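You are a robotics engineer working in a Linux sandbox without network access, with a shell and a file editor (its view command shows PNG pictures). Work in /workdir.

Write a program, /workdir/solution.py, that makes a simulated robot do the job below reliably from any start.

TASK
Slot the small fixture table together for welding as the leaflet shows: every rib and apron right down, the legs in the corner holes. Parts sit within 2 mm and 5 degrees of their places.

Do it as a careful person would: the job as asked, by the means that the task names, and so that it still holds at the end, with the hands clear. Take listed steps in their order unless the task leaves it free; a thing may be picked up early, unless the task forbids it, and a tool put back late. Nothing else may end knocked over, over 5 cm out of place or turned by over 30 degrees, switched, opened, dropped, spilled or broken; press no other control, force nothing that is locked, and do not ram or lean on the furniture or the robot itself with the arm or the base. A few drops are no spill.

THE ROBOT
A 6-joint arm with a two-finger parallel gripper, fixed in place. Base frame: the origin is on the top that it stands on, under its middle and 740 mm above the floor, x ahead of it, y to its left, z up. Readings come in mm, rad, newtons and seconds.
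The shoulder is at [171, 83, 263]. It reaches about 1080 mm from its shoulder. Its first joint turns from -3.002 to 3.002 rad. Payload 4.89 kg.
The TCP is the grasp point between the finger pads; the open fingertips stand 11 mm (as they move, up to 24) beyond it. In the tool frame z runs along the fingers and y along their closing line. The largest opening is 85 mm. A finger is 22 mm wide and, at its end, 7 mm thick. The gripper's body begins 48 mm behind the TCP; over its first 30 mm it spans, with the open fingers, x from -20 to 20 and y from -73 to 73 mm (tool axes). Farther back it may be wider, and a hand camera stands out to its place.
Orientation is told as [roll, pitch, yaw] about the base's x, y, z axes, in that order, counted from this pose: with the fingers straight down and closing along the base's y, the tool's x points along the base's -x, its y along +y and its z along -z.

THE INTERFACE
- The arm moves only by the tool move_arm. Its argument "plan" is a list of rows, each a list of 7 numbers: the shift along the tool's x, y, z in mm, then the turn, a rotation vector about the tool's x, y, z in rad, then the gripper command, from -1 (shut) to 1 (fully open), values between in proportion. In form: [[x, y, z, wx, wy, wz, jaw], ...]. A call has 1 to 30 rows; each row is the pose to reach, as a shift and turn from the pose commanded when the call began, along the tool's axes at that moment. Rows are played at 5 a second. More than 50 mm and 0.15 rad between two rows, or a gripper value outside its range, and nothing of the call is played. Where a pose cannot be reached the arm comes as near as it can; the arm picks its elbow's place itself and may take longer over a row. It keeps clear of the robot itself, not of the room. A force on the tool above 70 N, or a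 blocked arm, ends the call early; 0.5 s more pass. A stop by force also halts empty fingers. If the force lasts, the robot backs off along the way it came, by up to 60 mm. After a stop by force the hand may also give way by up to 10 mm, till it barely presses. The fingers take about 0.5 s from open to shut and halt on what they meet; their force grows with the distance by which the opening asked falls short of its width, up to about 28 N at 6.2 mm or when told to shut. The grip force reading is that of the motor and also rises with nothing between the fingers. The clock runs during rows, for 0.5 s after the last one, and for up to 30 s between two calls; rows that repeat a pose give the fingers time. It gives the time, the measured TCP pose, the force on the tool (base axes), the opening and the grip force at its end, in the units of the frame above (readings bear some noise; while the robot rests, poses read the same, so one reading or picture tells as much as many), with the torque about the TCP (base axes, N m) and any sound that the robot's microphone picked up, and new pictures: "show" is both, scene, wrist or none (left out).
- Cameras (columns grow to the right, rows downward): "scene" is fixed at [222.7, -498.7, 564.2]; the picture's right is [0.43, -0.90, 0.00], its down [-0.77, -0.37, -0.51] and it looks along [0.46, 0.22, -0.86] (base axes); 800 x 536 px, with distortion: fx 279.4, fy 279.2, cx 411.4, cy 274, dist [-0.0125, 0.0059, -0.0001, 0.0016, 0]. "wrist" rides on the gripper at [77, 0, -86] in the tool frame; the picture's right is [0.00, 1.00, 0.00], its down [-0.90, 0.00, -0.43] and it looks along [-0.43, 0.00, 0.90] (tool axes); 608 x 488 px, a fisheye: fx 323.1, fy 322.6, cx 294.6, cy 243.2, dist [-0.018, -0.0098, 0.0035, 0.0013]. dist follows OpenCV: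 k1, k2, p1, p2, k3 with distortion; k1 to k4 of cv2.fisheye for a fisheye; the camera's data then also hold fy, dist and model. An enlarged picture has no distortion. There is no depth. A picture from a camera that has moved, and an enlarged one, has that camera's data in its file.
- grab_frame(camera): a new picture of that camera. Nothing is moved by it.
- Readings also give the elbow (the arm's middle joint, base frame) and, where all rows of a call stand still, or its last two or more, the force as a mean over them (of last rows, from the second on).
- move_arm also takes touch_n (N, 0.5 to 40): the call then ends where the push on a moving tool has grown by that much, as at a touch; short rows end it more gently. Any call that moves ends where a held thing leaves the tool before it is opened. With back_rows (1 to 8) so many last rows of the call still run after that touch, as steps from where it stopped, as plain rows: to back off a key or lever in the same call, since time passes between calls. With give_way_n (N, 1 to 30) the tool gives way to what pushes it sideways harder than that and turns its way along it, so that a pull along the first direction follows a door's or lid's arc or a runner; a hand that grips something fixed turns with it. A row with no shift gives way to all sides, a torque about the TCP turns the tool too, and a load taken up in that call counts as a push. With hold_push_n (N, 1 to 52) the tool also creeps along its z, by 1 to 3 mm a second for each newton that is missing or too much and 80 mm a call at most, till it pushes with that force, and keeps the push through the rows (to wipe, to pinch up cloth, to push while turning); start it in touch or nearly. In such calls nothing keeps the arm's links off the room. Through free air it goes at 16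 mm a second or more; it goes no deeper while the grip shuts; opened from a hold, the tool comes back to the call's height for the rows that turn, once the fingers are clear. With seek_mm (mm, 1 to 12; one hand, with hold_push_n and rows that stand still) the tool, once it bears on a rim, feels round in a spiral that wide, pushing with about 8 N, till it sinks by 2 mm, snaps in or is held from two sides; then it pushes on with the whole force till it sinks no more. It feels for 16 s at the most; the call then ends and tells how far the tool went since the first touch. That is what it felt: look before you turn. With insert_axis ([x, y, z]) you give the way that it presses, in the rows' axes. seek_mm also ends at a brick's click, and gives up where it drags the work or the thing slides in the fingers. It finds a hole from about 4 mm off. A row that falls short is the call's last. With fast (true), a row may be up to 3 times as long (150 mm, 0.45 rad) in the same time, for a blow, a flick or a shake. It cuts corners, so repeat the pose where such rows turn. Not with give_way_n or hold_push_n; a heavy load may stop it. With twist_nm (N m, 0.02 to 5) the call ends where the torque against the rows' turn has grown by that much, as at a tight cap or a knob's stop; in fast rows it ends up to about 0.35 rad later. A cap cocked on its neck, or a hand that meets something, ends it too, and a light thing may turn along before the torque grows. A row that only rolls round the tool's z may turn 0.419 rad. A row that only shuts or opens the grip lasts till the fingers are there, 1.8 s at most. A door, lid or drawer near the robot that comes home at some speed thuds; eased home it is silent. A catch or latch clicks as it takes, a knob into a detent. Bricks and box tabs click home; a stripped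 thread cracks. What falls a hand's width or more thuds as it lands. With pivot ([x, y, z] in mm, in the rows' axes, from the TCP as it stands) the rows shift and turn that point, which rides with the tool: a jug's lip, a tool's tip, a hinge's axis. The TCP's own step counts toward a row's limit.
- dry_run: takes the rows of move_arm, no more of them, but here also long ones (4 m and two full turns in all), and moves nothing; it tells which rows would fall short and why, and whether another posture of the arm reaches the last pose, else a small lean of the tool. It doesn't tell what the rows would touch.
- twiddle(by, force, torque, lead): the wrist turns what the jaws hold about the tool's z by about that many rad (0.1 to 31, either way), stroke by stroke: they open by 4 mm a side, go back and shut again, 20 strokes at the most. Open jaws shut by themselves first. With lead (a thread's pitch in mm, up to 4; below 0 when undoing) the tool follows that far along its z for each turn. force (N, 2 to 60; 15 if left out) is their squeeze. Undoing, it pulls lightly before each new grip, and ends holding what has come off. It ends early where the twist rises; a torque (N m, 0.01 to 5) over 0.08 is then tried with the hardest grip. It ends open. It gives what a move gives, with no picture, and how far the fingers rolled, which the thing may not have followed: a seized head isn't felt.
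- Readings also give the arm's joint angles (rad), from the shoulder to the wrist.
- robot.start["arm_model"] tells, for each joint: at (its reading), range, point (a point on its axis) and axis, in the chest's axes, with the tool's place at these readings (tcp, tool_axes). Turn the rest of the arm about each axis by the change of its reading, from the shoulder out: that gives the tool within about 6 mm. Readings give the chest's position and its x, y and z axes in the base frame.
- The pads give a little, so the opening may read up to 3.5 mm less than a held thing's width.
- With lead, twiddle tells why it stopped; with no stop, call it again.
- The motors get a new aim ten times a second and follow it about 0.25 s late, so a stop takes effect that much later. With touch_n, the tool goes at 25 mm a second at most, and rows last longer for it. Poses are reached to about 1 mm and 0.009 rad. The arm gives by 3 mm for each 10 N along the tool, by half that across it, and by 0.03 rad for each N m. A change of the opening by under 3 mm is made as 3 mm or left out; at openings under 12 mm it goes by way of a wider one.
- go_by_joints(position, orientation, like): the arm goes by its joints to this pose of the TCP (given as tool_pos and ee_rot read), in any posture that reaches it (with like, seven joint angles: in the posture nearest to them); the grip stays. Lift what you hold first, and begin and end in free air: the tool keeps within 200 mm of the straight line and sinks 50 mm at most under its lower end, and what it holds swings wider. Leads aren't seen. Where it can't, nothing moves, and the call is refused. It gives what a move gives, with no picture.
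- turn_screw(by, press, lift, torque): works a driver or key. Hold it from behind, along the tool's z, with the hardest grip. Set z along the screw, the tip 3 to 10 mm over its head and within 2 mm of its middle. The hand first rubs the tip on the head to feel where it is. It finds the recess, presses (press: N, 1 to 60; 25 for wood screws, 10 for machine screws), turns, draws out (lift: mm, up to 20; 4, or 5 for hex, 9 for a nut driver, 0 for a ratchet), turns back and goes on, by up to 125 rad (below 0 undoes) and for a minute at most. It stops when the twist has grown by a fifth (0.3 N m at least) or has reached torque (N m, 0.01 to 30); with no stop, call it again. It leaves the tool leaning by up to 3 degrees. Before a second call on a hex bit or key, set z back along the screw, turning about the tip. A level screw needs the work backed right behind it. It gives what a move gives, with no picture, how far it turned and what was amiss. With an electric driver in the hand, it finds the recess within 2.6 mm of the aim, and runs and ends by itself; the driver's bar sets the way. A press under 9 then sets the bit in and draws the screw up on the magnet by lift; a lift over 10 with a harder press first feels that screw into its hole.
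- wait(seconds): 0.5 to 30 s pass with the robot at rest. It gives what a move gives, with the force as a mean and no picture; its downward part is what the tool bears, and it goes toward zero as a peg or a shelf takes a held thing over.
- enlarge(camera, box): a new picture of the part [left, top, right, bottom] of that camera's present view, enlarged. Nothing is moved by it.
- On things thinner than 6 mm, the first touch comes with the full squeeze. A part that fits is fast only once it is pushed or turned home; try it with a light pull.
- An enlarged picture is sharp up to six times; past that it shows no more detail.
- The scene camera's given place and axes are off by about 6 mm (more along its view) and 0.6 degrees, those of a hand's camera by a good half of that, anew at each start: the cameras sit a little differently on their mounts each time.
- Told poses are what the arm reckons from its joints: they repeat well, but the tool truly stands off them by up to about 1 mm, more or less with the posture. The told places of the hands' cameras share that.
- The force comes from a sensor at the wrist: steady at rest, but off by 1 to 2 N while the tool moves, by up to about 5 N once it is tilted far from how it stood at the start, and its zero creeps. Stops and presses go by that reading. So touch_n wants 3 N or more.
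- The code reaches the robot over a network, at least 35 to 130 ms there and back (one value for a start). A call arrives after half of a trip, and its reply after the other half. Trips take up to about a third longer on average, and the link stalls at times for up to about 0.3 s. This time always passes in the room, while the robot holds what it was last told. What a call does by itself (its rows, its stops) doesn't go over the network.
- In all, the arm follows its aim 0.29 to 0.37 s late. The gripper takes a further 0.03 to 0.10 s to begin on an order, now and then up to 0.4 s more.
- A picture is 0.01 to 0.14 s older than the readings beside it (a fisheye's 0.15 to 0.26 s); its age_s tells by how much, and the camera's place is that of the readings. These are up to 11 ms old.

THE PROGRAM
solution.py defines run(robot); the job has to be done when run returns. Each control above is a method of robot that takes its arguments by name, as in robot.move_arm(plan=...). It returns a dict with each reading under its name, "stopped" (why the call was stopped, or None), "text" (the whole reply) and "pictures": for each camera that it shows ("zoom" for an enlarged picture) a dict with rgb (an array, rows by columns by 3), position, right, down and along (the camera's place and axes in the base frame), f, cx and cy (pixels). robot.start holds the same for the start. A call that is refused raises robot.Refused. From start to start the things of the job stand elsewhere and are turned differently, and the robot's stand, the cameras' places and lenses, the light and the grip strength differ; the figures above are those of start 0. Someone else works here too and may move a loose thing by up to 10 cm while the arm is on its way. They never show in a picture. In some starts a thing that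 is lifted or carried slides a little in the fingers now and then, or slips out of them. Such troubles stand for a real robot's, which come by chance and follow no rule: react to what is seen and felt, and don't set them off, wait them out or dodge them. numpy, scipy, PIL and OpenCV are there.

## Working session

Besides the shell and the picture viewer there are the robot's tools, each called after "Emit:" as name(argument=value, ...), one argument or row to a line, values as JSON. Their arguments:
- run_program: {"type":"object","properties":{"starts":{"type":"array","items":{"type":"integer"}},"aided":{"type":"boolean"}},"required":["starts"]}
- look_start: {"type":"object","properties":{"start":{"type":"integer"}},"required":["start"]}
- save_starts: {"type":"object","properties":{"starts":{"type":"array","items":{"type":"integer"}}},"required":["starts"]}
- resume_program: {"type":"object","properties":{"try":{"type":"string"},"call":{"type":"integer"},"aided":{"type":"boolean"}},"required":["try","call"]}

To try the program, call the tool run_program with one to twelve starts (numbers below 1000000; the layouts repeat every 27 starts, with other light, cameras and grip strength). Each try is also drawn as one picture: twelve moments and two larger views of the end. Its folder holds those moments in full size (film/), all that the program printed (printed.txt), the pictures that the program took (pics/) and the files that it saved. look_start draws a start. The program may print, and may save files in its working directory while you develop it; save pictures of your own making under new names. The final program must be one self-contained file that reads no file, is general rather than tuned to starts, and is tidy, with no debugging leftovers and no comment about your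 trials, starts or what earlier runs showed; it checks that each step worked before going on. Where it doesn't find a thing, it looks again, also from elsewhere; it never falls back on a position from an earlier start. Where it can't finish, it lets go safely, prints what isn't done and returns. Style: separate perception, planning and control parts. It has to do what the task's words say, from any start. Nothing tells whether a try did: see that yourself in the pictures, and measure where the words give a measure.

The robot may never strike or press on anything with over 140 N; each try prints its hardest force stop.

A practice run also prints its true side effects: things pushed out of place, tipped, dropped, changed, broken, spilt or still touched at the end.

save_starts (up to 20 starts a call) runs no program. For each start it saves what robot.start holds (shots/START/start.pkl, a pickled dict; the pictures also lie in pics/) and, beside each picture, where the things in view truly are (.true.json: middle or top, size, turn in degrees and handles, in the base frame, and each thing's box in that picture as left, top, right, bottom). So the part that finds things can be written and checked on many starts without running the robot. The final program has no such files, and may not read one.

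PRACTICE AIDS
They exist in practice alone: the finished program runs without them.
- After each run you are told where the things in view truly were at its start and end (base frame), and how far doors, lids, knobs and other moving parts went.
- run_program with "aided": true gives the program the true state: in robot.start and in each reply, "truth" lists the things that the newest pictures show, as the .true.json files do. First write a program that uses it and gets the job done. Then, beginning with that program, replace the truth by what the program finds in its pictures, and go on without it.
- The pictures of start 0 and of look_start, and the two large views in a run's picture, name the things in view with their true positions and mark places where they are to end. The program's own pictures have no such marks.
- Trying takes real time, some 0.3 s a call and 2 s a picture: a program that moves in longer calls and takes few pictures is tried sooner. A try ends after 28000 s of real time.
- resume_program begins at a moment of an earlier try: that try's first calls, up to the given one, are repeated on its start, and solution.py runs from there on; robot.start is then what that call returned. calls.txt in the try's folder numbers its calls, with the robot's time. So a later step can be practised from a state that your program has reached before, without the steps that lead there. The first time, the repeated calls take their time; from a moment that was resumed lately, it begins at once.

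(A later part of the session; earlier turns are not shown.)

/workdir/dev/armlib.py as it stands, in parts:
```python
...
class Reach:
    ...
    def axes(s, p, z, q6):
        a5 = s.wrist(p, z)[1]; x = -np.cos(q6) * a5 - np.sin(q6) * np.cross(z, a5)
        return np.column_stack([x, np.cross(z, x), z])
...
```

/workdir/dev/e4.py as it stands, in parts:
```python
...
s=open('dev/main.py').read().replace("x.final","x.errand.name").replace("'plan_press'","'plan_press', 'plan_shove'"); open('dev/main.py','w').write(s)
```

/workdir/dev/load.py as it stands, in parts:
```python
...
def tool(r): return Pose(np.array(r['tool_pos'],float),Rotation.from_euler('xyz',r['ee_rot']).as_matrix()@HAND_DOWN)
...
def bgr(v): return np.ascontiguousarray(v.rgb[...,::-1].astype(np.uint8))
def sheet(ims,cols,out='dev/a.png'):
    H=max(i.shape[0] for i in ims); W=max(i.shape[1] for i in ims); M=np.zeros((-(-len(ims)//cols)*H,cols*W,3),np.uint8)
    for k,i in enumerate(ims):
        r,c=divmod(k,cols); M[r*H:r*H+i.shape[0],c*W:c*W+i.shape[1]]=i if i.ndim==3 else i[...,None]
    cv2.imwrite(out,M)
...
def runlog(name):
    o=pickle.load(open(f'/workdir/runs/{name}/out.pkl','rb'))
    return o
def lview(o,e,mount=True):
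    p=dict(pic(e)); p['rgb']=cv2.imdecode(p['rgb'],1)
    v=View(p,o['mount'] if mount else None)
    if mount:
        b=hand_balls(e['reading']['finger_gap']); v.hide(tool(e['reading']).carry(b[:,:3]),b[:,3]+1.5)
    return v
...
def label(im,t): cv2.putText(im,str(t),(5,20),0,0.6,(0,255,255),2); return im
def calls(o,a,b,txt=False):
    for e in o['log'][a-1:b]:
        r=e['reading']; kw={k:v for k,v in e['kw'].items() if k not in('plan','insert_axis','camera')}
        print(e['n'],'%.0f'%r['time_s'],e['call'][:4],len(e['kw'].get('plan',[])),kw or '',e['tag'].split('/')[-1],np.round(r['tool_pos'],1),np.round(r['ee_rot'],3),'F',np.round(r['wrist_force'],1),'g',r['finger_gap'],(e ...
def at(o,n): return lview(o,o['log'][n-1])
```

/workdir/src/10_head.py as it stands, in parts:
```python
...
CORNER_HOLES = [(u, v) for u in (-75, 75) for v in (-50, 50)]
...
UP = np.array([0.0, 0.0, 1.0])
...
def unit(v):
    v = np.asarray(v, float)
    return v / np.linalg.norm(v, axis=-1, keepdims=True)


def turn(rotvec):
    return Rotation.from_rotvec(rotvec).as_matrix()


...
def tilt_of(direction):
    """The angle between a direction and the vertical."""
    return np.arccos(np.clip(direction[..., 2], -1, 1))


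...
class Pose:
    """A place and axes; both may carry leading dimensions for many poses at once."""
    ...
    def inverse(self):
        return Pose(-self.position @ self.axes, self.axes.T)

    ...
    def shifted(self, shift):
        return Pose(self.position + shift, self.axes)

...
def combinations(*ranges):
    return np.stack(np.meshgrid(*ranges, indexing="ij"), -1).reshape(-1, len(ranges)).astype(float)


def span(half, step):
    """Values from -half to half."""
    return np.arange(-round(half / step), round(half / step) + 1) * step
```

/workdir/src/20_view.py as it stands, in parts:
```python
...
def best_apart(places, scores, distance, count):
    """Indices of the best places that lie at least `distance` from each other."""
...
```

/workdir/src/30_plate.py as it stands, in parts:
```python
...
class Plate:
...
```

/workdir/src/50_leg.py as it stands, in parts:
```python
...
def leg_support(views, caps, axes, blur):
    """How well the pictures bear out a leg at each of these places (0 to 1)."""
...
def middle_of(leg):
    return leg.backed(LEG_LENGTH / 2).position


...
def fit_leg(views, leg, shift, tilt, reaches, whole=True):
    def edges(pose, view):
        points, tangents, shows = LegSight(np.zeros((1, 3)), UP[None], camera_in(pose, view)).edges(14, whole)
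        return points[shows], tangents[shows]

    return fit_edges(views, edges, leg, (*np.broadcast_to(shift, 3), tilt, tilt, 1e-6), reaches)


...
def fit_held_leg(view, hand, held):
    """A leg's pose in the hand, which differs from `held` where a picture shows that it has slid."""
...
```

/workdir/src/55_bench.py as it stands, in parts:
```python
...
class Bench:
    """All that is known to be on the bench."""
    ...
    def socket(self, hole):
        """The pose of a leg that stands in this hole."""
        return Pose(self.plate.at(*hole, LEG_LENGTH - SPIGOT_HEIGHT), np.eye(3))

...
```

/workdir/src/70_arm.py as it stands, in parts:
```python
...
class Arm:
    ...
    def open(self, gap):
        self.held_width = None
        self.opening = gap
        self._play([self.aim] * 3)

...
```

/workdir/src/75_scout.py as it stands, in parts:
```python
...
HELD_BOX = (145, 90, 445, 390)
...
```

```bash
cd /workdir && sed -n 125,263p src/50_leg.py; python -c "
exec(open('dev/load.py').read())
o=runlog('021_start125'); calls(o,556,567); calls(o,675,686)
" | cut -c1-200; grep fit_held_leg runs/021_start125/trace.txt
```

```text
    scores = (np.sqrt(values) * weights).sum(0) / np.maximum(weights.sum(0), 1.2)
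    return places[best_apart(places, scores, 8, count)]


def middle_of(leg):
    return leg.backed(LEG_LENGTH / 2).position


def sunk(caps, axes):
    """How far these legs would reach below the bench top."""
    rim = LEG_RADIUS * np.hypot(axes[..., 0], axes[..., 1])
    return np.maximum(rim - np.minimum(caps[..., 2], caps[..., 2] - axes[..., 2] * LEG_LENGTH), 0)


def climb_leg(views, cap, axis, freedom=(1, 1), judge=leg_support):
    """The best-supported leg near this one, and its support.

    `freedom` scales the search for the cap's place (first row) and for the axis (second row).
    """
    for size, move in zip(np.geomspace(3.0, 0.4, 8), np.random.default_rng(0).normal(size=(8, 80, 2, 3))):
        move[0] = 0
        caps = cap + size * move[:, 0] * freedom[0]
        axes = unit(axis + 2 * size / LEG_LENGTH * move[:, 1] * freedom[1])
        support = judge(views, caps, axes, 1.0 if size < 1.5 else 2.0) - 0.01 * sunk(caps, axes)
        cap, axis = caps[np.argmax(support)], axes[np.argmax(support)]
    return Pose(cap, axes_about(axis)), support.max()


def directions(tilts):
    return np.array([np.sin(tilt) * heading(angle) + np.cos(tilt) * UP for tilt in tilts
                     for angle in np.linspace(0, 2 * np.pi, 1 + int(48 * np.sin(tilt)), endpoint=False)])


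def find_legs(views, wanted, count=8):
    """Likely legs among the wanted places, the surest first, each with its support."""
    level, free, fixed = (1, 1, 0), (1, 1, 1), (0, 0, 0)
    standing = spot_places(views, darkness, (LEG_LENGTH, LEG_LENGTH + SPIGOT_HEIGHT), wanted, 20 * count)
    lying = spot_places(views, darkness, (12, 16, 20, 24), wanted, 15 * count) * level + LEG_RADIUS * UP
    leaning = spot_places(views, darkness, np.arange(12, 135, 4), wanted, 5 * count)
    inverted = spot_places(views, greyness, (73, 79), lambda feet: wanted(feet * level), 20 * count) * level
    found = []
    for caps, tilts, freedom, judge, likelihood in (
            (standing, [0], (free, fixed), leg_support, 1.0),
            (lying, [np.pi / 2], (level, level), leg_support, 1.0),
            (leaning, np.arange(0.2, 2.3, 0.16), (free, free), leg_support, 0.88),
            (inverted, [np.pi], (level, fixed), support_from_edges, 0.8)):
        if not len(caps):
            continue
        axes = np.tile(directions(tilts), (len(caps), 1))
        caps = np.repeat(caps, len(axes) // len(caps), 0) + 2 * axes * freedom[0]
        support = judge(views, caps, axes, 2.0) - 0.01 * sunk(caps, axes)
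        for i in best_apart(caps, support, 8, 2 * count):
            leg, best = climb_leg(views, caps[i], axes[i], np.array(freedom), judge)
            found.append((leg, best * likelihood))
    caps = np.array([leg.position for leg, _ in found]).reshape(-1, 3)
    return [found[i] for i in best_apart(caps, [support for _, support in found], 20, count)]


def resting_legs(plate, solids):
    """Cap places and axes of all the ways in which a leg may rest between the ribs or on them."""
    half, rise = np.array([150.0, 125.0]), 1.5
    levels = np.outer(np.arange(LEG_RADIUS, 100, rise), UP)
    columns = level_grid(plate.centre, half, 0.5, 0, plate.yaw)[:, :, None] + levels
    rest = LEG_RADIUS + rise * np.any([solid.distance(columns) < LEG_RADIUS - rise for solid in solids], 0).sum(-1)
    places, reaches = combinations(span(110, 4), span(85, 4)), np.linspace(-1, 1, 7) * (LEG_LENGTH / 2 - LEG_RADIUS)
    frame = Pose(plate.centre * [1, 1, 0], turn(UP * plate.yaw))
    for axis in directions(np.linspace(0, np.pi / 2, 14)):
        cells = np.rint((places[:, None] + np.outer(reaches, axis[:2]) + half) / 2).astype(int)
        heights = (rest[cells[..., 1], cells[..., 0]] - reaches * axis[2]).max(1)
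        middles = np.column_stack([places, heights])[heights < PLATE_TOP + BODY_HEIGHT + LEG_RADIUS + rise]
        axes = np.repeat([axis, -axis], len(middles), 0)
        yield frame.carry(np.tile(middles, (2, 1)) + LEG_LENGTH / 2 * axes), frame.swing(axes)


def find_leg_among_ribs(views, plate, solids):
    """The leg that rests on the work, or None; the pictures have to have the known things hidden."""
    caps, axes, support = map(np.concatenate, zip(*((caps, axes, support_from_edges(views, caps, axes, 1.8))
                                                    for caps, axes in resting_legs(plate, solids) if len(caps))))
    return surest_among_ribs(views, [(caps[i], axes[i]) for i in best_apart(caps, support, 8, 25)])


def surest_among_ribs(views, guesses):
    """The leg, either way round, that the pictures bear out near one of these cap places and axes; or None."""
    guesses = [*guesses, *((cap - (LEG_LENGTH - 2) * axis, -axis) for cap, axis in guesses)]
    fits = [climb_leg(views, *guess, judge=support_from_edges) for guess in guesses]
    leg, support = max(fits, key=lambda fit: fit[1])
    return leg if support > 0.47 else None


def fit_leg(views, leg, shift, tilt, reaches, whole=True):
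    def edges(pose, view):
        points, tangents, shows = LegSight(np.zeros((1, 3)), UP[None], camera_in(pose, view)).edges(14, whole)
        return points[shows], tangents[shows]

    return fit_edges(views, edges, leg, (*np.broadcast_to(shift, 3), tilt, tilt, 1e-6), reaches)


def surest_leg(views, guess, wanted, known):
    """The leg, other than a known one, that close pictures show at `guess` or another wanted place; or None."""
    guesses = [climb_leg(views, guess.position, guess.axes[:, 2], (1, 0)), *find_legs(views, wanted, 3)]
    fits = [(*fit_leg(views, leg, 2, 0.05, (5, 3, 2)), support) for leg, support in guesses]
    scores = [(share + support / 2) * (not known(leg)) - 0.002 * np.linalg.norm(middle_of(leg) - middle_of(guess))
              for leg, share, support in fits]
    if max(scores) < 0.92:
        return None
    leg = fits[np.argmax(scores)][0]
    return Pose(leg.position, np.eye(3)) if tilt_of(leg.axes[:, 2]) < 0.025 else leg


def fit_held_leg(view, hand, held):
    """A leg's pose in the hand, which differs from `held` where a picture shows that it has slid."""
    legs = hand @ held.shifted(combinations(span(18, 1.0), [0], span(18, 1.0)))
    axes = np.broadcast_to(legs.axes[:, 2], legs.position.shape)
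    likely = best_apart(legs.position, leg_support([view], legs.position, axes, 1.5), 3, 6)
    _, unslid = fit_leg([view], hand @ held, 1.0, 0.015, (6, 3, 2))
    leg, share = max((fit_leg([view], Pose(legs.position[i], legs.axes), 1.5, 0.015, (6, 3, 2)) for i in likely),
                     key=lambda fit: fit[1], default=(None, 0))
    return held.shifted((hand.inverse() @ leg).position - held.position) if share > max(0.7, unslid + 0.2) else held


def fit_set_leg(views, socket):
    """The pose of a leg that stands among the ribs in or beside this socket, or None."""
    caps = socket.position + combinations(span(12, 0.8), span(12, 0.8), np.arange(-1, 7.5, 0.8))
    support = np.zeros(len(caps))
    for view in views:
        points, tangents, _ = LegSight(caps, np.tile(UP, (len(caps), 1)), view.position).edges(8, False)
        rim, seam, left, right, _ = edge_support(view, points, tangents, 1.2)[0].reshape(len(caps), 5, -1).mean(2).T
        support += (2 * seam + rim + (left + right) / 2) / 4 / len(views)
    if support.max() < 0.38:
        return None
    leg, _ = fit_leg(views, Pose(caps[np.argmax(support)], np.eye(3)), 0.7, 0.02, (3, 2), False)
    return Pose(leg.position, np.eye(3))


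def stands_in(leg, socket):
    shift = leg.position - socket.position
    return np.linalg.norm(shift[:2]) < 3.5 and abs(shift[2]) < 2.7


556 1376 move 2  reach_for [ 504.3 -500.3   58. ] [-0.003 -0.792 -2.208] F [1.6 2.5 0.6] g 38.2   
557 1379 move 14 {'touch_n': 5} reach_for [ 485.  -526.4   27.1] [-0.003 -0.792 -2.208] F [1.5 2.  0.9] g 38.2   
558 1381 move 4  take_leg [ 485.  -526.3   27.1] [-0.003 -0.792 -2.208] F [1.  2.8 1. ] g 24.8   
559 1382 move 3  take_leg [ 484.9 -526.5   46.6] [-0.004 -0.789 -2.208] F [ 0.9  2.7 -3. ] g 24.8   
560 1388 move 24  bring_leg [ 290.7 -486.   138.8] [-0.005  0.787 -0.789] F [ 0.9  0.2 -2.5] g 24.8   
561 1388 enla 0 {'box': [145, 90, 445, 390]} bring_leg [ 290.7 -486.   138.8] [-0.005  0.787 -0.789] F [ 0.9  0.2 -2.5] g 24.8   
562 1389 move 2  bring_leg [ 292.7 -487.1  145.5] [-0.003  0.789 -0.789] F [ 0.9  0.3 -3.1] g 24.8   
563 1396 move 30 {'touch_n': 6} lower [ 292.  -487.    87.5] [-0.003  0.789 -0.789] F [ 0.   0.5 -2. ] g 24.8   
564 1397 move 2 {'touch_n': 6} lower [ 291.8 -487.    85.8] [-0.003  0.789 -0.789] F [ 0.6  0.4 -2.5] g 24.8   
565 1398 move 3  release [ 292.5 -486.6   85.1] [-0.003  0.789 -0.789] F [0.6 0.8 0.8] g 33.1   
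566 1400 move 6  release [ 314.9 -509.6  116.8] [-0.003  0.789 -0.789] F [0.7 0.5 0. ] g 33.1   
567 1404 move 14  look_from [ 264.4 -447.1  181.4] [-0.005 -0.051 -1.049] F [ 0.6 -0.3  0.2] g 33.1   
675 1650 move 2  reach_for [ 333.9 -649.7   59.2] [-0.009  0.791 -1.285] F [-0.2 -0.5  1.5] g 38.2   
676 1653 move 14 {'touch_n': 5} reach_for [ 324.1 -619.7   27.7] [-0.009  0.791 -1.285] F [ 0.3 -0.3  1.5] g 38.2   
677 1655 move 4  take_leg [ 324.2 -619.8   27.7] [-0.009  0.789 -1.285] F [ 0.4 -0.6  1.6] g 24.8   
678 1656 move 3  take_leg [ 324.1 -619.5   48. ] [-0.009  0.787 -1.285] F [ 0.4 -0.3 -2. ] g 24.8   
679 1661 move 20  bring_leg [ 376.3 -311.   138. ] [-0.005 -0.784 -1.304] F [ 0.9  0.8 -1.9] g 24.8   
680 1661 enla 0 {'box': [145, 90, 445, 390]} bring_leg [ 376.3 -311.   138. ] [-0.005 -0.784 -1.304] F [ 0.9  0.8 -1.9] g 24.8   
681 1662 move 2  bring_leg [ 376.3 -311.2  128. ] [-0.005 -0.784 -1.304] F [ 0.6  1.3 -1.6] g 24.8   
682 1668 move 30 {'touch_n': 6} lower [ 376.  -311.6   79.4] [-0.005 -0.782 -1.306] F [ 0.8  1.1 -2. ] g 24.8 stopped in row 26: the force on the tool changed b  
683 1685 move 4 {'hold_push_n': 10, 'seek_mm': 4} lower [ 377.4 -313.6   77.7] [-0.002 -0.794 -1.33 ] F [ 1.3 -0.8  5.4] g 24.5   
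684 1687 move 3  release [ 377.4 -313.7   77.7] [-0.002 -0.793 -1.33 ] F [1.2 1.9 1.2] g 33.1   
685 1689 move 6  release [ 369.4 -282.7  106.7] [-0.004 -0.786 -1.328] F [1.  1.6 0.5] g 33.1   
686 1692 move 12  look_from [ 372.3 -294.6  179.1] [-0.002 -0.047 -1.306] F [0.2 0.4 0.8] g 33.1   
 365   909 fit_held_leg [0. 0. 0.] [0.2s]
 561  1388 fit_held_leg [-10.67  -0.4   13.49] [0.2s]
 653  1599 fit_held_leg [0. 0. 0.] [0.2s]
 680  1661 fit_held_leg [0. 0. 0.] [0.2s]
 777  1902 fit_held_leg [0. 0. 0.] [0.2s]
```

```bash
cd /workdir && cat > dev/t50.py <<'EOF'
exec(open('dev/load.py').read())
rows=[]
for nm in sorted(glob.glob('runs/0[12]*')):
    if not os.path.exists(nm+'/out.pkl') or nm<'runs/017': continue
    o=runlog(nm[5:])
    for e in o['log']:
        if e['call']=='enlarge' and e['tag'].endswith('bring_leg'):
            H=tool(e['reading']); T=[t for t in e['truth'] if 'leg' in t['name']]
            if not T: continue
            t=min(T,key=lambda t:np.linalg.norm(H.position-t['centre']))
            lean=np.degrees(tilt_of(-H.axes[:,2]))
            if lean>12 or t.get('tilt',0)>1: print(nm[5:],e['n'],e['tag'].split('/')[-2],'lean %.0f'%lean,'tilt',t.get('tilt'),'com',((t['centre']-H.position)@H.axes).round(1),e['reading']['finger_force'],np.round(e['reading']['torque'],3))
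EOF
python dev/t50.py
```

```text
017_start31 650 set_leg lean 45 tilt 1 com [20.4 -0.2 33.5] 35.2 [-0.01  0.18 -0.25]
017_start37 361 set_leg lean 15 tilt 1 com [ 5.1  0.2 39.7] 39.4 [0.01 0.   0.05]
017_start37 409 set_leg lean 15 tilt 0 com [ 3.6 -0.2 36.2] 39.6 [0.01 0.05 0.04]
017_start38 362 set_leg lean 15 tilt 1 com [ 4.7  0.6 36.7] 31.5 [0.06 0.05 0.02]
017_start40 480 set_leg lean 30 tilt 0 com [15.9  0.3 36.8] 43.9 [-0.08 -0.03  0.04]
017_start41 573 set_leg lean 15 tilt 1 com [ 4.4  0.9 37.6] 21.6 [ 0.27 -0.03  0.02]
017_start41 621 set_leg lean 30 tilt 1 com [14.5  0.1 38.8] 21.8 [ 0.35 -0.1   0.1 ]
017_start44 418 set_leg lean 15 tilt 1 com [ 3.2  0.2 36.5] 23.2 [ 0.06  0.14 -0.03]
017_start46 470 set_leg lean 15 tilt 0 com [ 5.1 -0.4 37. ] 19.4 [0.02 0.14 0.04]
018_start101 421 set_leg lean 15 tilt 0 com [ 4.2  0.1 36.7] 33.7 [0.03 0.05 0.01]
018_start101 469 put_down_leg lean 60 tilt 1 com [ 6.6  0.7 17.1] 34.2 [ 0.18 -0.28 -0.44]
018_start102 485 set_leg lean 45 tilt 0 com [-19.5   0.9  34.3] 25.3 [ 0.22  0.   -0.16]
018_start102 509 set_leg lean 15 tilt 0 com [ 5.5 -0.7 40.2] 26.3 [ 0.   -0.15  0.04]
018_start102 537 put_down_leg lean 0 tilt 90 com [-0.4 -0.1 22.2] 25.9 [ 0.09 -0.12  0.01]
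018_start102 560 set_leg lean 30 tilt 1 com [ 8.3 -0.1 38.2] 26.1 [-0.04 -0.2   0.15]
018_start104 450 set_leg lean 30 tilt 0 com [ 8.1  0.6 38.5] 38.0 [-0.08  0.09 -0.06]
018_start105 228 set_leg lean 15 tilt 0 com [ 3.9  0.2 39.7] 36.8 [ 0.11  0.11 -0.06]
018_start105 423 set_leg lean 60 tilt 1 com [-15.4   0.4  31. ] 36.7 [-0.14 -0.28  0.04]
018_start105 501 set_leg lean 30 tilt 1 com [ 7.2 -0.4 34.5] 37.6 [ 0.24  0.36 -0.27]
018_start106 419 set_leg lean 15 tilt 0 com [ 3.3 -0.1 38.7] 32.5 [-0.13  0.07 -0.08]
018_start106 678 set_leg lean 30 tilt 0 com [15.6 -0.2 39.1] 32.7 [-0.02 -0.13 -0.06]
019_start100 406 set_leg lean 15 tilt 0 com [ 5.2  0.2 36.1] 38.7 [-0.09  0.04  0.02]
019_start100 458 put_down_leg lean 0 tilt 90 com [ 1.1 -0.6 21.5] 39.1 [-0.04 -0.04 -0.01]
019_start100 480 set_leg lean 30 tilt 1 com [ 8.8 -0.3 39.1] 38.5 [-0.04  0.11 -0.01]
019_start103 376 set_leg lean 30 tilt 0 com [14.9 -0.3 36.9] 21.6 [-0.09  0.    0.01]
019_start103 450 set_leg lean 60 tilt 0 com [20.   0.4 33.7] 22.1 [-0.07 -0.18 -0.14]
019_start103 483 put_down_leg lean 60 tilt 1 com [ 6.8 -0.9 21. ] 21.7 [-0.51 -0.26  0.  ]
019_start103 534 put_down_leg lean 0 tilt 92 com [ 0.1  0.  22.2] 21.6 [ 0.03 -0.03  0.01]
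019_start103 603 set_leg lean 30 tilt 0 com [ 7.6 -0.6 38.1] 21.8 [0.04 0.02 0.01]
019_start106 353 set_leg lean 15 tilt 0 com [ 5.6 -0.  38.6] 33.0 [-0.08 -0.07 -0.03]
019_start106 399 set_leg lean 30 tilt 0 com [15.1 -0.4 37.4] 33.0 [-0.14 -0.04 -0.1 ]
019_start107 531 set_leg lean 30 tilt 1 com [14.4  0.6 38.9] 25.6 [ 0.05  0.07 -0.06]
019_start107 560 put_down_leg lean 0 tilt 90 com [25.3  0.1 20.9] 26.0 [ 0.01 -0.16  0.01]
019_start107 583 set_leg lean 30 tilt 1 com [ 6.6  0.2 37.8] 26.0 [ 0.1   0.12 -0.07]
019_start108 126 put_down_leg lean 60 tilt 1 com [ 5.8  0.3 20.3] 41.3 [ 0.06 -0.04  0.32]
019_start108 450 set_leg lean 15 tilt 1 com [ 5.1 -0.2 39.7] 40.4 [-0.06  0.04 -0.01]
019_start109 520 set_leg lean 45 tilt 0 com [17.1 -0.3 39. ] 31.9 [ 0.    0.22 -0.17]
019_start110 369 set_leg lean 15 tilt 0 com [ 7.8 -0.2 39.8] 31.5 [0.07 0.1  0.  ]
019_start111 268 set_leg lean 30 tilt 1 com [14.8  0.2 37.5] 40.7 [ 0.18  0.2  -0.1 ]
019_start111 560 set_leg lean 0 tilt 10 com [-3.8  0.8 35.8] 40.6 [-0.25  0.29 -0.02]
019_start111 568 put_down_leg lean 0 tilt 11 com [-4.   0.7 35.7] 40.9 [-0.29  0.3  -0.02]
019_start111 669 set_leg lean 45 tilt 4 com [-15.3  -0.4  34.2] 40.9 [-0.55  0.08  0.45]
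019_start111 700 put_down_leg lean 60 tilt 1 com [ 5.2  0.1 18.1] 40.8 [-0.73 -0.17  0.61]
019_start111 754 put_down_leg lean 60 tilt 1 com [ 5.4  0.6 19.2] 40.7 [-0.64 -0.11  0.6 ]
020_start109 323 set_leg lean 15 tilt 0 com [ 4.7 -0.3 36.7] 32.2 [0.03 0.09 0.01]
020_start109 423 set_leg lean 30 tilt 1 com [-15.4  -0.4  37.5] 32.2 [ 0.18 -0.24 -0.13]
020_start109 469 set_leg lean 60 tilt 0 com [-14.3  -0.   30.6] 31.8 [-0.13 -0.3  -0.26]
020_start112 437 set_leg lean 30 tilt 0 com [ 9.2  0.2 38.3] 42.1 [-0.15  0.16 -0.06]
020_start112 557 set_leg lean 60 tilt 0 com [-16.2  -0.7  30.1] 41.6 [ 0.01 -0.48 -0.53]
020_start112 583 put_down_leg lean 60 tilt 1 com [-6.  -0.6 22.3] 41.9 [-0.04 -0.17  0.16]
020_start113 400 set_leg lean 60 tilt 3 com [-14.6  -0.3  31.5] 29.9 [0.05 0.11 0.1 ]
020_start113 428 put_down_leg lean 60 tilt 0 com [-23.8  -0.2   7.8] 29.9 [-0.09  0.14 -0.13]
020_start114 611 set_leg lean 30 tilt 0 com [-15.8  -0.2  37.3] 25.0 [-0.07  0.05  0.03]
020_start114 644 put_down_leg lean 30 tilt 90 com [-0.6  0.2 21. ] 24.7 [ 0.17 -0.06  0.13]
020_start114 674 set_leg lean 30 tilt 1 com [ 7.7  0.3 37.3] 24.7 [-0.06 -0.05  0.01]
020_start114 702 set_leg lean 59 tilt 1 com [13.5  0.4 29.4] 24.9 [-0.1   0.21 -0.19]
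020_start114 726 put_down_leg lean 0 tilt 90 com [ 0.   0.1 22.5] 24.6 [ 0.12  0.05 -0.01]
020_start114 749 set_leg lean 30 tilt 0 com [ 7.8  0.5 38. ] 24.9 [ 0.03 -0.05  0.03]
020_start115 350 set_leg lean 30 tilt 0 com [14.1  0.9 35.6] 33.8 [0.38 0.06 0.03]
020_start115 497 set_leg lean 60 tilt 1 com [14.8  0.8 29.9] 34.0 [ 0.74 -0.59  0.11]
020_start116 351 set_leg lean 15 tilt 1 com [10.8 -0.3 59. ] 29.9 [0.04 0.08 0.  ]
020_start116 477 put_down_leg lean 0 tilt 91 com [ 2.1  0.1 22.1] 29.4 [ 0.03 -0.11  0.  ]
020_start116 500 set_leg lean 30 tilt 1 com [ 6.3 -0.1 35.2] 29.9 [-0.06  0.17 -0.06]
020_start117 444 set_leg lean 15 tilt 1 com [ 7.   0.9 38.7] 39.1 [ 0.15  0.13 -0.03]
020_start117 499 put_down_leg lean 30 tilt 91 com [-6.2  0.1 23.9] 39.0 [ 0.01 -0.05  0.03]
020_start117 522 set_leg lean 30 tilt 0 com [ 8.9  0.4 37.6] 38.5 [ 0.11  0.22 -0.09]
020_start118 692 set_leg lean 15 tilt 0 com [ 5.1 -0.2 38. ] 30.1 [ 0.2   0.02 -0.03]
020_start118 716 set_leg lean 15 tilt 13 com [ 4.4  0.7 58. ] 29.9 [ 0.29  0.02 -0.06]
020_start118 805 set_leg lean 30 tilt 0 com [-12.4   0.3  33.2] 29.8 [ 0.1   0.03 -0.12]
020_start118 849 put_down_leg lean 60 tilt 0 com [-23.1  -0.6   7.8] 30.1 [ 0.    0.09 -0.11]
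020_start119 598 set_leg lean 15 tilt 0 com [ 4.8  0.7 35.6] 28.0 [ 0.07  0.16 -0.03]
020_start119 1008 set_leg lean 15 tilt 171 com [ 7.8 -0.2 34.8] 28.1 [ 0.03  0.1  -0.07]
020_start119 1062 set_leg lean 0 tilt 180 com [ 0.1  0.7 38.5] 27.4 [ 0.04 -0.03 -0.04]
020_start119 1116 set_leg lean 0 tilt 180 com [-0.2  0.1 38.1] 28.0 [ 0.07  0.01 -0.04]
020_start119 1169 set_leg lean 0 tilt 180 com [-0.2  0.6 37.9] 27.7 [-0.02 -0.06 -0.04]
020_start119 1223 set_leg lean 0 tilt 180 com [ 0.2  0.2 37.6] 28.0 [ 0.   -0.05 -0.04]
020_start119 1277 set_leg lean 0 tilt 180 com [-0.5  0.8 38. ] 27.5 [ 0.   -0.04 -0.04]
020_start120 844 set_leg lean 15 tilt 0 com [ 5.5 -0.3 37.9] 43.8 [-0.08  0.2  -0.03]
020_start120 973 put_down_leg lean 60 tilt 2 com [ 8.5 -0.  19.8] 43.6 [0.06 0.31 0.24]
021_start113 463 put_down_leg lean 60 tilt 1 com [ 5.8 -0.3 19.3] 29.4 [0.03 0.11 0.1 ]
021_start118 595 set_leg lean 15 tilt 0 com [ 7.1  0.7 39.3] 29.5 [ 0.15 -0.13 -0.01]
021_start118 737 put_down_leg lean 0 tilt 91 com [ 9.4  0.3 21.9] 29.8 [ 0.13  0.   -0.04]
021_start118 867 set_leg lean 30 tilt 1 com [ 8.1  0.5 39.9] 29.8 [ 0.05 -0.17  0.04]
021_start119 328 set_leg lean 15 tilt 1 com [ 3.6  0.6 35.2] 27.6 [ 0.    0.19 -0.06]
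021_start121 589 set_leg lean 30 tilt 0 com [14.   0.1 37.5] 31.4 [0.02 0.01 0.01]
021_start122 366 set_leg lean 30 tilt 1 com [14.2  0.2 37.1] 36.9 [ 0.11 -0.05  0.  ]
021_start122 554 put_down_leg lean 0 tilt 89 com [-1.6  0.1 21.2] 37.0 [ 0.07 -0.04 -0.02]
021_start122 688 set_leg lean 30 tilt 2 com [ 7.4  0.5 37. ] 36.2 [ 0.02 -0.06  0.  ]
021_start123 429 put_down_leg lean 0 tilt 90 com [ 1.1 -0.8 21.1] 28.9 [0.18 0.01 0.  ]
021_start123 520 set_leg lean 30 tilt 0 com [ 9.  -0.6 39.1] 28.5 [ 0.08  0.26 -0.15]
021_start124 307 set_leg lean 15 tilt 1 com [ 2.5 -0.8 36.9] 36.8 [0.12 0.02 0.03]
021_start124 522 set_leg lean 45 tilt 1 com [21.1 -0.6 33.5] 36.7 [-0.05 -0.06  0.06]
021_start125 561 set_leg lean 45 tilt 1 com [-11.    0.3  32.6] 28.3 [-0.11  0.01  0.11]
021_start125 653 set_leg lean 15 tilt 1 com [-2.2 -0.1 37.6] 27.6 [ 0.02 -0.02  0.01]
021_start125 680 set_leg lean 45 tilt 7 com [10.1 -0.  36.5] 28.0 [ 0.11  0.14 -0.05]
021_start125 777 set_leg lean 15 tilt 0 com [ 5.5 -0.1 37.9] 28.1 [0.03 0.   0.02]
```

```bash
cd /workdir && cat > dev/t51.py <<'EOF'
exec(open('dev/load.py').read())
ims=[]
for nm,n in (('021_start125',561),('021_start125',680),('020_start116',351),('020_start118',716),('019_start111',560),('019_start111',669)):
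    o=runlog(nm); v=at(o,n); ims.append(label(cv2.resize(bgr(v),(420,420)),f'{nm} {n}'))
    print(nm,n,[l.strip() for l in open(f'runs/{nm}/trace.txt') if l.split()[0]==str(n)])
sheet(ims,3)
EOF
python dev/t51.py; grep -h fit_held_leg runs/0{13,14,15,16,17,18,19,20,21}*/trace.txt | grep -v "\[0. 0. 0.\]" | head -20
```

```text
021_start125 561 ['561  1388 fit_held_leg [-10.67  -0.4   13.49] [0.2s]']
021_start125 680 ['680  1661 fit_held_leg [0. 0. 0.] [0.2s]']
020_start116 351 ['351   851 fit_held_leg [ 4.55 -0.89 19.82] [0.2s]']
020_start118 716 ['716  1930 fit_held_leg [0. 0. 0.] [0.3s]']
019_start111 560 ['560  1369 fit_held_leg [0. 0. 0.] [0.2s]']
019_start111 669 ['669  1636 fit_held_leg [0. 0. 0.] [0.2s]']
 275   692 fit_held_leg [-1.86  0.93  3.36] [0.3s]
 305   770 fit_held_leg [1.91 0.74 3.83] [0.3s]
 289   726 fit_held_leg [-1.34 -0.44  3.54] [0.2s]
 501  1218 fit_held_leg [ 0.35 -0.89 -3.62] [0.2s]
 534  1317 fit_held_leg [0.08 0.5  2.88] [0.2s]
 329   859 fit_held_leg [0.1  1.29 2.03] [0.2s]
 560  1316 fit_held_leg [1.99 0.07 0.67] [0.2s]
 583  1363 fit_held_leg [ 1.13 -0.36 -3.62] [0.2s]
 126   318 fit_held_leg [-1.95  0.58  0.57] [0.2s]
 400   950 fit_held_leg [-3.98 -0.93  3.16] [0.2s]
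 749  1918 fit_held_leg [ 1.08 -0.03 -2.98] [0.2s]
 351   851 fit_held_leg [ 4.55 -0.89 19.82] [0.2s]
 477  1145 fit_held_leg [1.73 0.06 1.7 ] [0.2s]
 500  1194 fit_held_leg [ 0.15 -0.18 -2.81] [0.2s]
 973  2582 fit_held_leg [2.04 0.13 3.75] [0.2s]
 463  1117 fit_held_leg [-1.04 -0.95 -1.11] [0.2s]
 561  1388 fit_held_leg [-10.67  -0.4   13.49] [0.2s]grep: runs/015*/trace.txt: No such file or directory
```

View /workdir/dev/a.png

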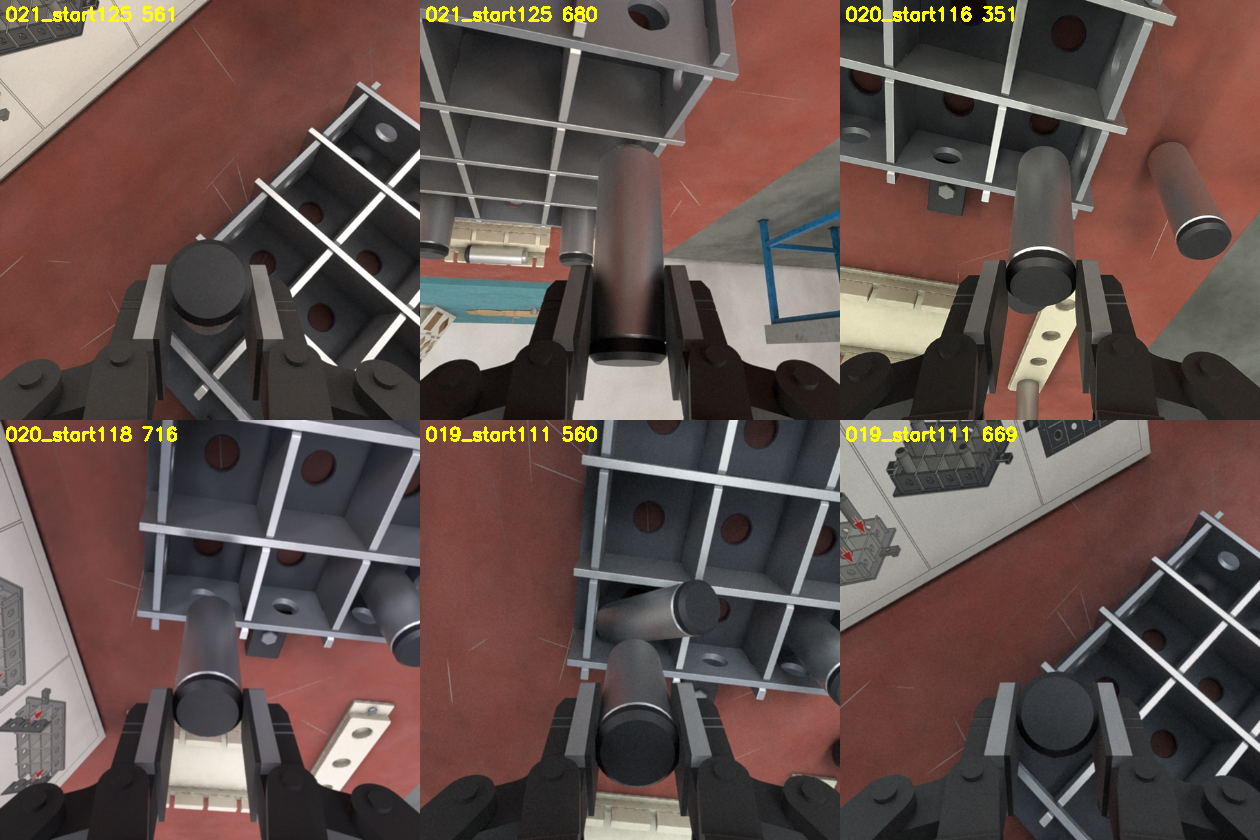

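```bash
cd /workdir && sed -n 1,110p src/50_leg.py; grep -n -A28 "^def fit_edges" src/20_view.py; grep -n -A14 "^def best_apart" src/*.py
```

```text
# ======================================================================================
# Perception: legs
# ======================================================================================

def greyness(view):
    """Near 1 on things without colour, near 0 on the bench."""
    return (np.clip((0.13 - redness(view.rgb)) / 0.08, 0, 1) * ~view.hidden).astype(np.float32)


def darkness(view):
    """Near 1 on things as black as a leg's cap, near 0 on the bench, steel and the floor."""
    if "darkness" not in view.cache:
        bench = (redness(view.rgb) > 0.12) & ~view.hidden
        level = np.median(view.rgb[bench, 0]) if bench.mean() > 0.03 else 1.4 * np.median(view.rgb[~view.hidden])
        view.cache["darkness"] = np.clip((0.75 - view.rgb.max(-1) / level) / 0.25, 0, 1) * greyness(view)
    return view.cache["darkness"]


class LegSight:
    """Legs with these cap places and axes, as they show from a camera."""

    def __init__(self, caps, axes, camera):
        self.caps, self.axes = caps[:, None], axes[:, None]
        sight = camera - self.caps
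        self.above = (sight * self.axes).sum(-1, keepdims=True)
        across = sight - self.above * self.axes
        self.aside = np.linalg.norm(across, axis=-1, keepdims=True) + 1e-6
        self.near = across / self.aside
        self.side = np.cross(self.axes, self.near)

    def ring(self, depth, radius, angles):
        """Points and tangents round the leg, `depth` below the cap's top; angle 0 faces the camera."""
        cos, sin = np.cos(angles)[..., None], np.sin(angles)[..., None]
        middle = self.caps - np.asarray(depth, float)[..., None] * self.axes
        return middle + radius * (cos * self.near + sin * self.side), cos * self.side - sin * self.near

    def edges(self, count, whole=True):
        """Points and tangents of the cap's rim, its seam, both flanks and the foot, and which of them show.

        Of a leg that is not seen whole, only the end that stands out of the table counts. Of one whose foot
        faces the camera, the far rims of the foot and the spigot take the place of the cap's edges.
        """
        arc = np.linspace(-1.3, 1.3, count)
        grazing = np.arccos(np.minimum(LEG_RADIUS / self.aside[..., 0], 1))
        depths = np.linspace(CAP_HEIGHT + 3, LEG_LENGTH - SPIGOT_HEIGHT - (4 if whole else BODY_HEIGHT + 8), count)
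        rim = self.ring(1.3, LEG_RADIUS - 0.2, arc + np.pi * (self.above[..., 0] > 0))
        seam = self.ring(np.where(grazing > 0, CAP_HEIGHT, 1.3), LEG_RADIUS - 0.2, arc)
        if (foot_first := -self.above - LEG_LENGTH > 0.7 * self.aside).any():
            rim = np.where(foot_first, self.ring(LEG_LENGTH - SPIGOT_HEIGHT, LEG_RADIUS, arc + np.pi), rim)
            seam = np.where(foot_first, self.ring(LEG_LENGTH, SPIGOT_RADIUS, 2 * arc + np.pi), seam)
        flanks = [(self.ring(depths, LEG_RADIUS, sign * grazing + 0 * arc)[0], self.axes + 0 * rim[1])
                  for sign in (-1, 1)]
        foot = self.ring(LEG_LENGTH - SPIGOT_HEIGHT, LEG_RADIUS, arc)
        points, tangents = (np.concatenate(group, 1) for group in zip(rim, seam, *flanks, foot))
        group = np.arange(5 * count) // count
        shows = (group < 2) | (self.aside[..., 0] > 2 * LEG_RADIUS) & (whole | (group < 4))
        return points, tangents, shows

    def blackness(self, view):
        """How much blacker the cap is than what lies round it, and whether that can be seen."""
        arc = np.linspace(-1.0, 1.0, 4)
        far = arc + np.pi * (self.above[..., 0] > 0)
        band = self.ring(3.3, LEG_RADIUS, arc)[0]
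        cap = np.concatenate([band, np.where(self.above > 0.3 * self.aside, self.ring(0, 9.5, far)[0], band)], 1)
        beyond = self.ring(-3.0, LEG_RADIUS + 3.5, far)[0]
        body = self.ring(CAP_HEIGHT + 7, LEG_RADIUS + 3, arc)[0]
        beside = [self.ring(3.0, LEG_RADIUS + 4.5, sign * (np.pi / 2 + 0.3 * arc))[0] for sign in (-1, 1)]
        inside = view.project(cap)
        around = sample(darkness(view), view.project(np.concatenate([beyond, body, *beside], 1)))
        around = around.reshape(len(cap), 4, -1).mean(2)
        contrast = sample(darkness(view), inside).mean(1) - (around.max(1) + around.mean(1)) / 2
        return contrast, view.clear(inside).mean(1) > 0.7


def edge_tally(view, sight, blur, floor=-np.inf):
    """For each leg and group of its edges, the support for the points above this level, and their number."""
    points, tangents, shows = sight.edges(6)
    shows = shows & (points[..., 2] > floor)
    return (np.array(edge_support(view, points, tangents, blur)) * shows).reshape(2, len(points), 5, -1).sum(-1)


def edge_agreement(found, visible):
    """The mean support for a leg's edges, in which a group that is missing weighs heavily."""
    return np.exp((visible * np.log(0.1 + found / np.maximum(visible, 1))).sum(1) / np.maximum(visible.sum(1), 1))


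def leg_support(views, caps, axes, blur):
    """How well the pictures bear out a leg at each of these places (0 to 1)."""
    total, weights, count = np.zeros((3, len(caps)))
    for view in views:
        sight = LegSight(caps, axes, view.position)
        black, in_view = sight.blackness(view)
        weight = in_view * view.nearness(caps)
        total += weight * np.log(edge_agreement(*edge_tally(view, sight, blur)) * np.clip(black, 0.04, 0.6) / 0.6) / 2
        weights += weight
        count += in_view
    return np.exp(total / np.maximum(weights, 1e-6)) * np.minimum(count / min(len(views), 2), 1) ** 2


def support_from_edges(views, caps, axes, blur):
    """The same from the edges above the ribs' height alone, for caps that are hidden or have dark cells round them."""
    found, visible = sum(edge_tally(view, LegSight(caps, axes, view.position), blur, BODY_HEIGHT) for view in views)
    return edge_agreement(found, visible) * np.minimum(visible.sum(1) / (12 * len(views)), 1)


def spots(view, shade):
    """A map of the spots of this shade that have a leg's width, and the pixels of its peaks."""
    size = view.focal[0] * 4.0 / view.position[2]
    soft = [cv2.GaussianBlur(shade(view), (0, 0), size * k) for k in (0.5, 1.8, 4.5)]
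    spot = np.maximum(soft[0] - soft[1], 1.5 * (soft[1] - soft[2]))
src/20_view.py:154:def best_apart(places, scores, distance, count):
src/20_view.py-155-    """Indices of the best places that lie at least `distance` from each other."""
src/20_view.py-156-    chosen, scores = [], np.array(scores, float)
src/20_view.py-157-    while len(chosen) < count and scores.size and scores.max() > 0:
src/20_view.py-158-        chosen.append(int(np.argmax(scores)))
src/20_view.py-159-        scores[np.linalg.norm(places - places[chosen[-1]], axis=-1) < distance] = 0
src/20_view.py-160-    return chosen
src/20_view.py-161-
src/20_view.py-162-
src/20_view.py-163-def edge_misfit(view, points, edges):
src/20_view.py-164-    """Distance in pixels from projected points to the edges that were found for them."""
src/20_view.py-165-    pixels, normals, weight = edges
src/20_view.py-166-    return ((view.project(points) - pixels) * normals).sum(1) * weight
src/20_view.py-167-
src/20_view.py-168-
```

```bash
cd /workdir && grep -n -A26 "^def fit_edges" src/*.py | cut -d- -f3- ; cat > dev/t52.py <<'EOF'
exec(open('dev/load.py').read())
D=[]
for nm in sorted(glob.glob('runs/0[12]*')):
    if not os.path.exists(nm+'/out.pkl') or nm<'runs/016': continue
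    o=runlog(nm[5:])
    if not o.get('plate'): continue
    B=Bench(Plate(*o['plate'])); prev=-99
    for e in o['log']:
        if e['call']=='enlarge' and e['tag'].endswith('set_leg/bring_leg') and e['kw']['box']==list(HELD_BOX):
            first=e['n']-prev>12; prev=e['n']
            H=tool(e['reading']); T=[t for t in e['truth'] if 'leg' in t['name']]
            if not T or not first: continue
            t=min(T,key=lambda t:np.linalg.norm(H.position-t['centre']))
            if t.get('tilt',0)>60: continue
            S=min((B.socket(h) for h in CORNER_HOLES),key=lambda s:np.linalg.norm((s.position-t['centre'])[:2])).shifted(65.5*UP)
            D.append((nm[5:],e['n'],lview(o,e),H,H.inverse()@S,np.array(t['centre']),t.get('tilt',0)))
pickle.dump(D,open('dev/held.pkl','wb')); print(len(D))
EOF
python dev/t52.py
```

```text
src/40_part.py:93:def fit_edges(views, edges_of, pose, doubt, reaches):
    """Fits a pose to the pictures; `doubt` is its standard deviation beforehand, in its own axes.

    `edges_of(pose, view)` gives the model's points and tangents. Returns the pose and the share
    of visible edge points that were found within a pixel.
    """
    doubt = np.asarray(doubt, float)
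    change = np.zeros(6)
    for reach in reaches:
        now, matches = pose.nudged(change * doubt), []
        for view in views:
            points, tangents = edges_of(now, view)
            pixels, normals, height = find_edges(view, view.rgb, now.carry(points), now.swing(tangents), reach)
            seen = view.clear(view.project(now.carry(points)), reach + 3)
            matches.append((view, points, (pixels, normals, np.clip(height / EDGE_CONTRAST - 0.3, 0, 1)), seen))

        def misfit(x):
            moved = pose.nudged(x * doubt)
            return np.concatenate([edge_misfit(view, moved.carry(points), found) for view, points, found, _ in matches])

        def softened(x, scale=max(0.5, reach / 4)):
            error = misfit(x) / scale
            return np.concatenate([np.sign(error) * np.sqrt(np.log1p(error ** 2)), x])

        change = least_squares(softened, change, diff_step=1e-3, max_nfev=20).x
    weight = np.concatenate([found[2] for _, _, found, _ in matches])
    visible = sum(seen.sum() for *_, seen in matches)
144
```

```bash
cd /workdir && cat > dev/t53.py <<'EOF'
exec(open('dev/load.py').read())
D=pickle.load(open('dev/held.pkl','rb'))
def fit2(view, hand, held):
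    changes = combinations(span(24, 1.2), [0], span(24, 1.2), [0], span(0.27, 0.045), [0])
    legs = hand @ Pose(held.position + changes[:, :3], turn(changes[:, 3:]) @ held.axes)
    support = leg_support([view], legs.position, legs.axes[..., 2], 1.5)
    likely = best_apart(np.hstack([legs.position, 40*legs.axes[...,2]]), support, 4, 8)
    _, unslid = fit_leg([view], hand @ held, 1.0, 0.015, (6, 3, 2))
    fits=[fit_leg([view], legs[i], 1.5, 0.03, (6, 3, 2)) for i in likely]
    leg, share = max(fits,key=lambda fit: fit[1], default=(None, 0))
    return leg,share,unslid
for nm,n,v,H,held,c,tilt in D:
    t=time.time(); leg,share,uns=fit2(v,H,held); t=time.time()-t
    e0=middle_of(H@held)-c; e1=middle_of(leg)-c; old=fit_held_leg(v,H,held); eo=middle_of(H@old)-c
    use=share>max(0.7,uns+0.2)
    if use or np.linalg.norm(e0)>3 or tilt>2:
        print(nm,n,'tilt',tilt,'nom',e0.round(),'%.2f'%uns,'| old',eo.round(),'| new',e1.round(),'%.0f'%np.degrees(tilt_of(leg.axes[:,2])),'%.2f'%share,'USE'*int(use),'ang %.0f'%np.degrees(np.arccos(unit(v.position-(H@held).position)[2])),'%.1fs'%t)
EOF
python dev/t53.py
```

```text
018_start105 423 tilt 1 nom [ 0. -1.  3.] 0.67 | old [-1. -1. -0.] | new [-0. -1. -0.] 1 0.96 USE ang 29 0.4s
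018_start105 501 tilt 1 nom [ 0.  0. -2.] 0.46 | old [-0.  2.  1.] | new [-1. -2.  0.] 2 0.75 USE ang 76 0.4s
018_start106 678 tilt 0 nom [-1.  1.  3.] 0.86 | old [-1.  1.  3.] | new [ 2. -2.  2.] 12 0.54  ang 75 0.4s
019_start103 603 tilt 0 nom [ 0. -0. -1.] 0.65 | old [-0.  3.  1.] | new [-0.  2.  1.] 1 0.88 USE ang 73 0.4s
019_start107 583 tilt 1 nom [ 1.  1. -1.] 0.63 | old [-1.  4.  1.] | new [-1.  3.  1.] 1 0.88 USE ang 75 0.5s
019_start108 450 tilt 1 nom [-0. -1.  3.] 0.50 | old [1. 0. 1.] | new [1. 1. 1.] 1 0.94 USE ang 58 0.5s
019_start111 669 tilt 4 nom [ 1. -1. -1.] 0.83 | old [ 1. -1. -1.] | new [ -7.   8. -16.] 15 1.00  ang 8 0.4s
020_start113 400 tilt 3 nom [ 1. -1.  1.] 0.57 | old [ 1. -1.  1.] | new [ 0. -1. -1.] 4 0.96 USE ang 31 0.4s
020_start114 702 tilt 1 nom [ 1.  1. -3.] 0.47 | old [-2. -0.  0.] | new [-1.  0.  0.] 2 0.76 USE ang 104 0.5s
020_start114 749 tilt 0 nom [-1.  1. -2.] 0.71 | old [-1.  3.  1.] | new [-1.  2.  1.] 1 0.94 USE ang 73 0.4s
020_start116 351 tilt 1 nom [-1.  0. 20.] 0.44 | old [-1.  2.  0.] | new [-1.  1.  1.] 3 0.97 USE ang 59 0.4s
020_start117 522 tilt 0 nom [-1. -1. -1.] 0.73 | old [-1.  1.  1.] | new [-1.  0.  1.] 1 0.94 USE ang 74 0.4s
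020_start118 716 tilt 13 nom [-2.  7. 18.] 0.23 | old [-2.  7. 18.] | new [-0. -3. -1.] 13 0.87 USE ang 60 0.4s
021_start125 680 tilt 7 nom [-1.  3.  2.] 0.36 | old [-1.  3.  2.] | new [ 0. -1.  1.] 10 0.70 USE ang 92 0.4s
```

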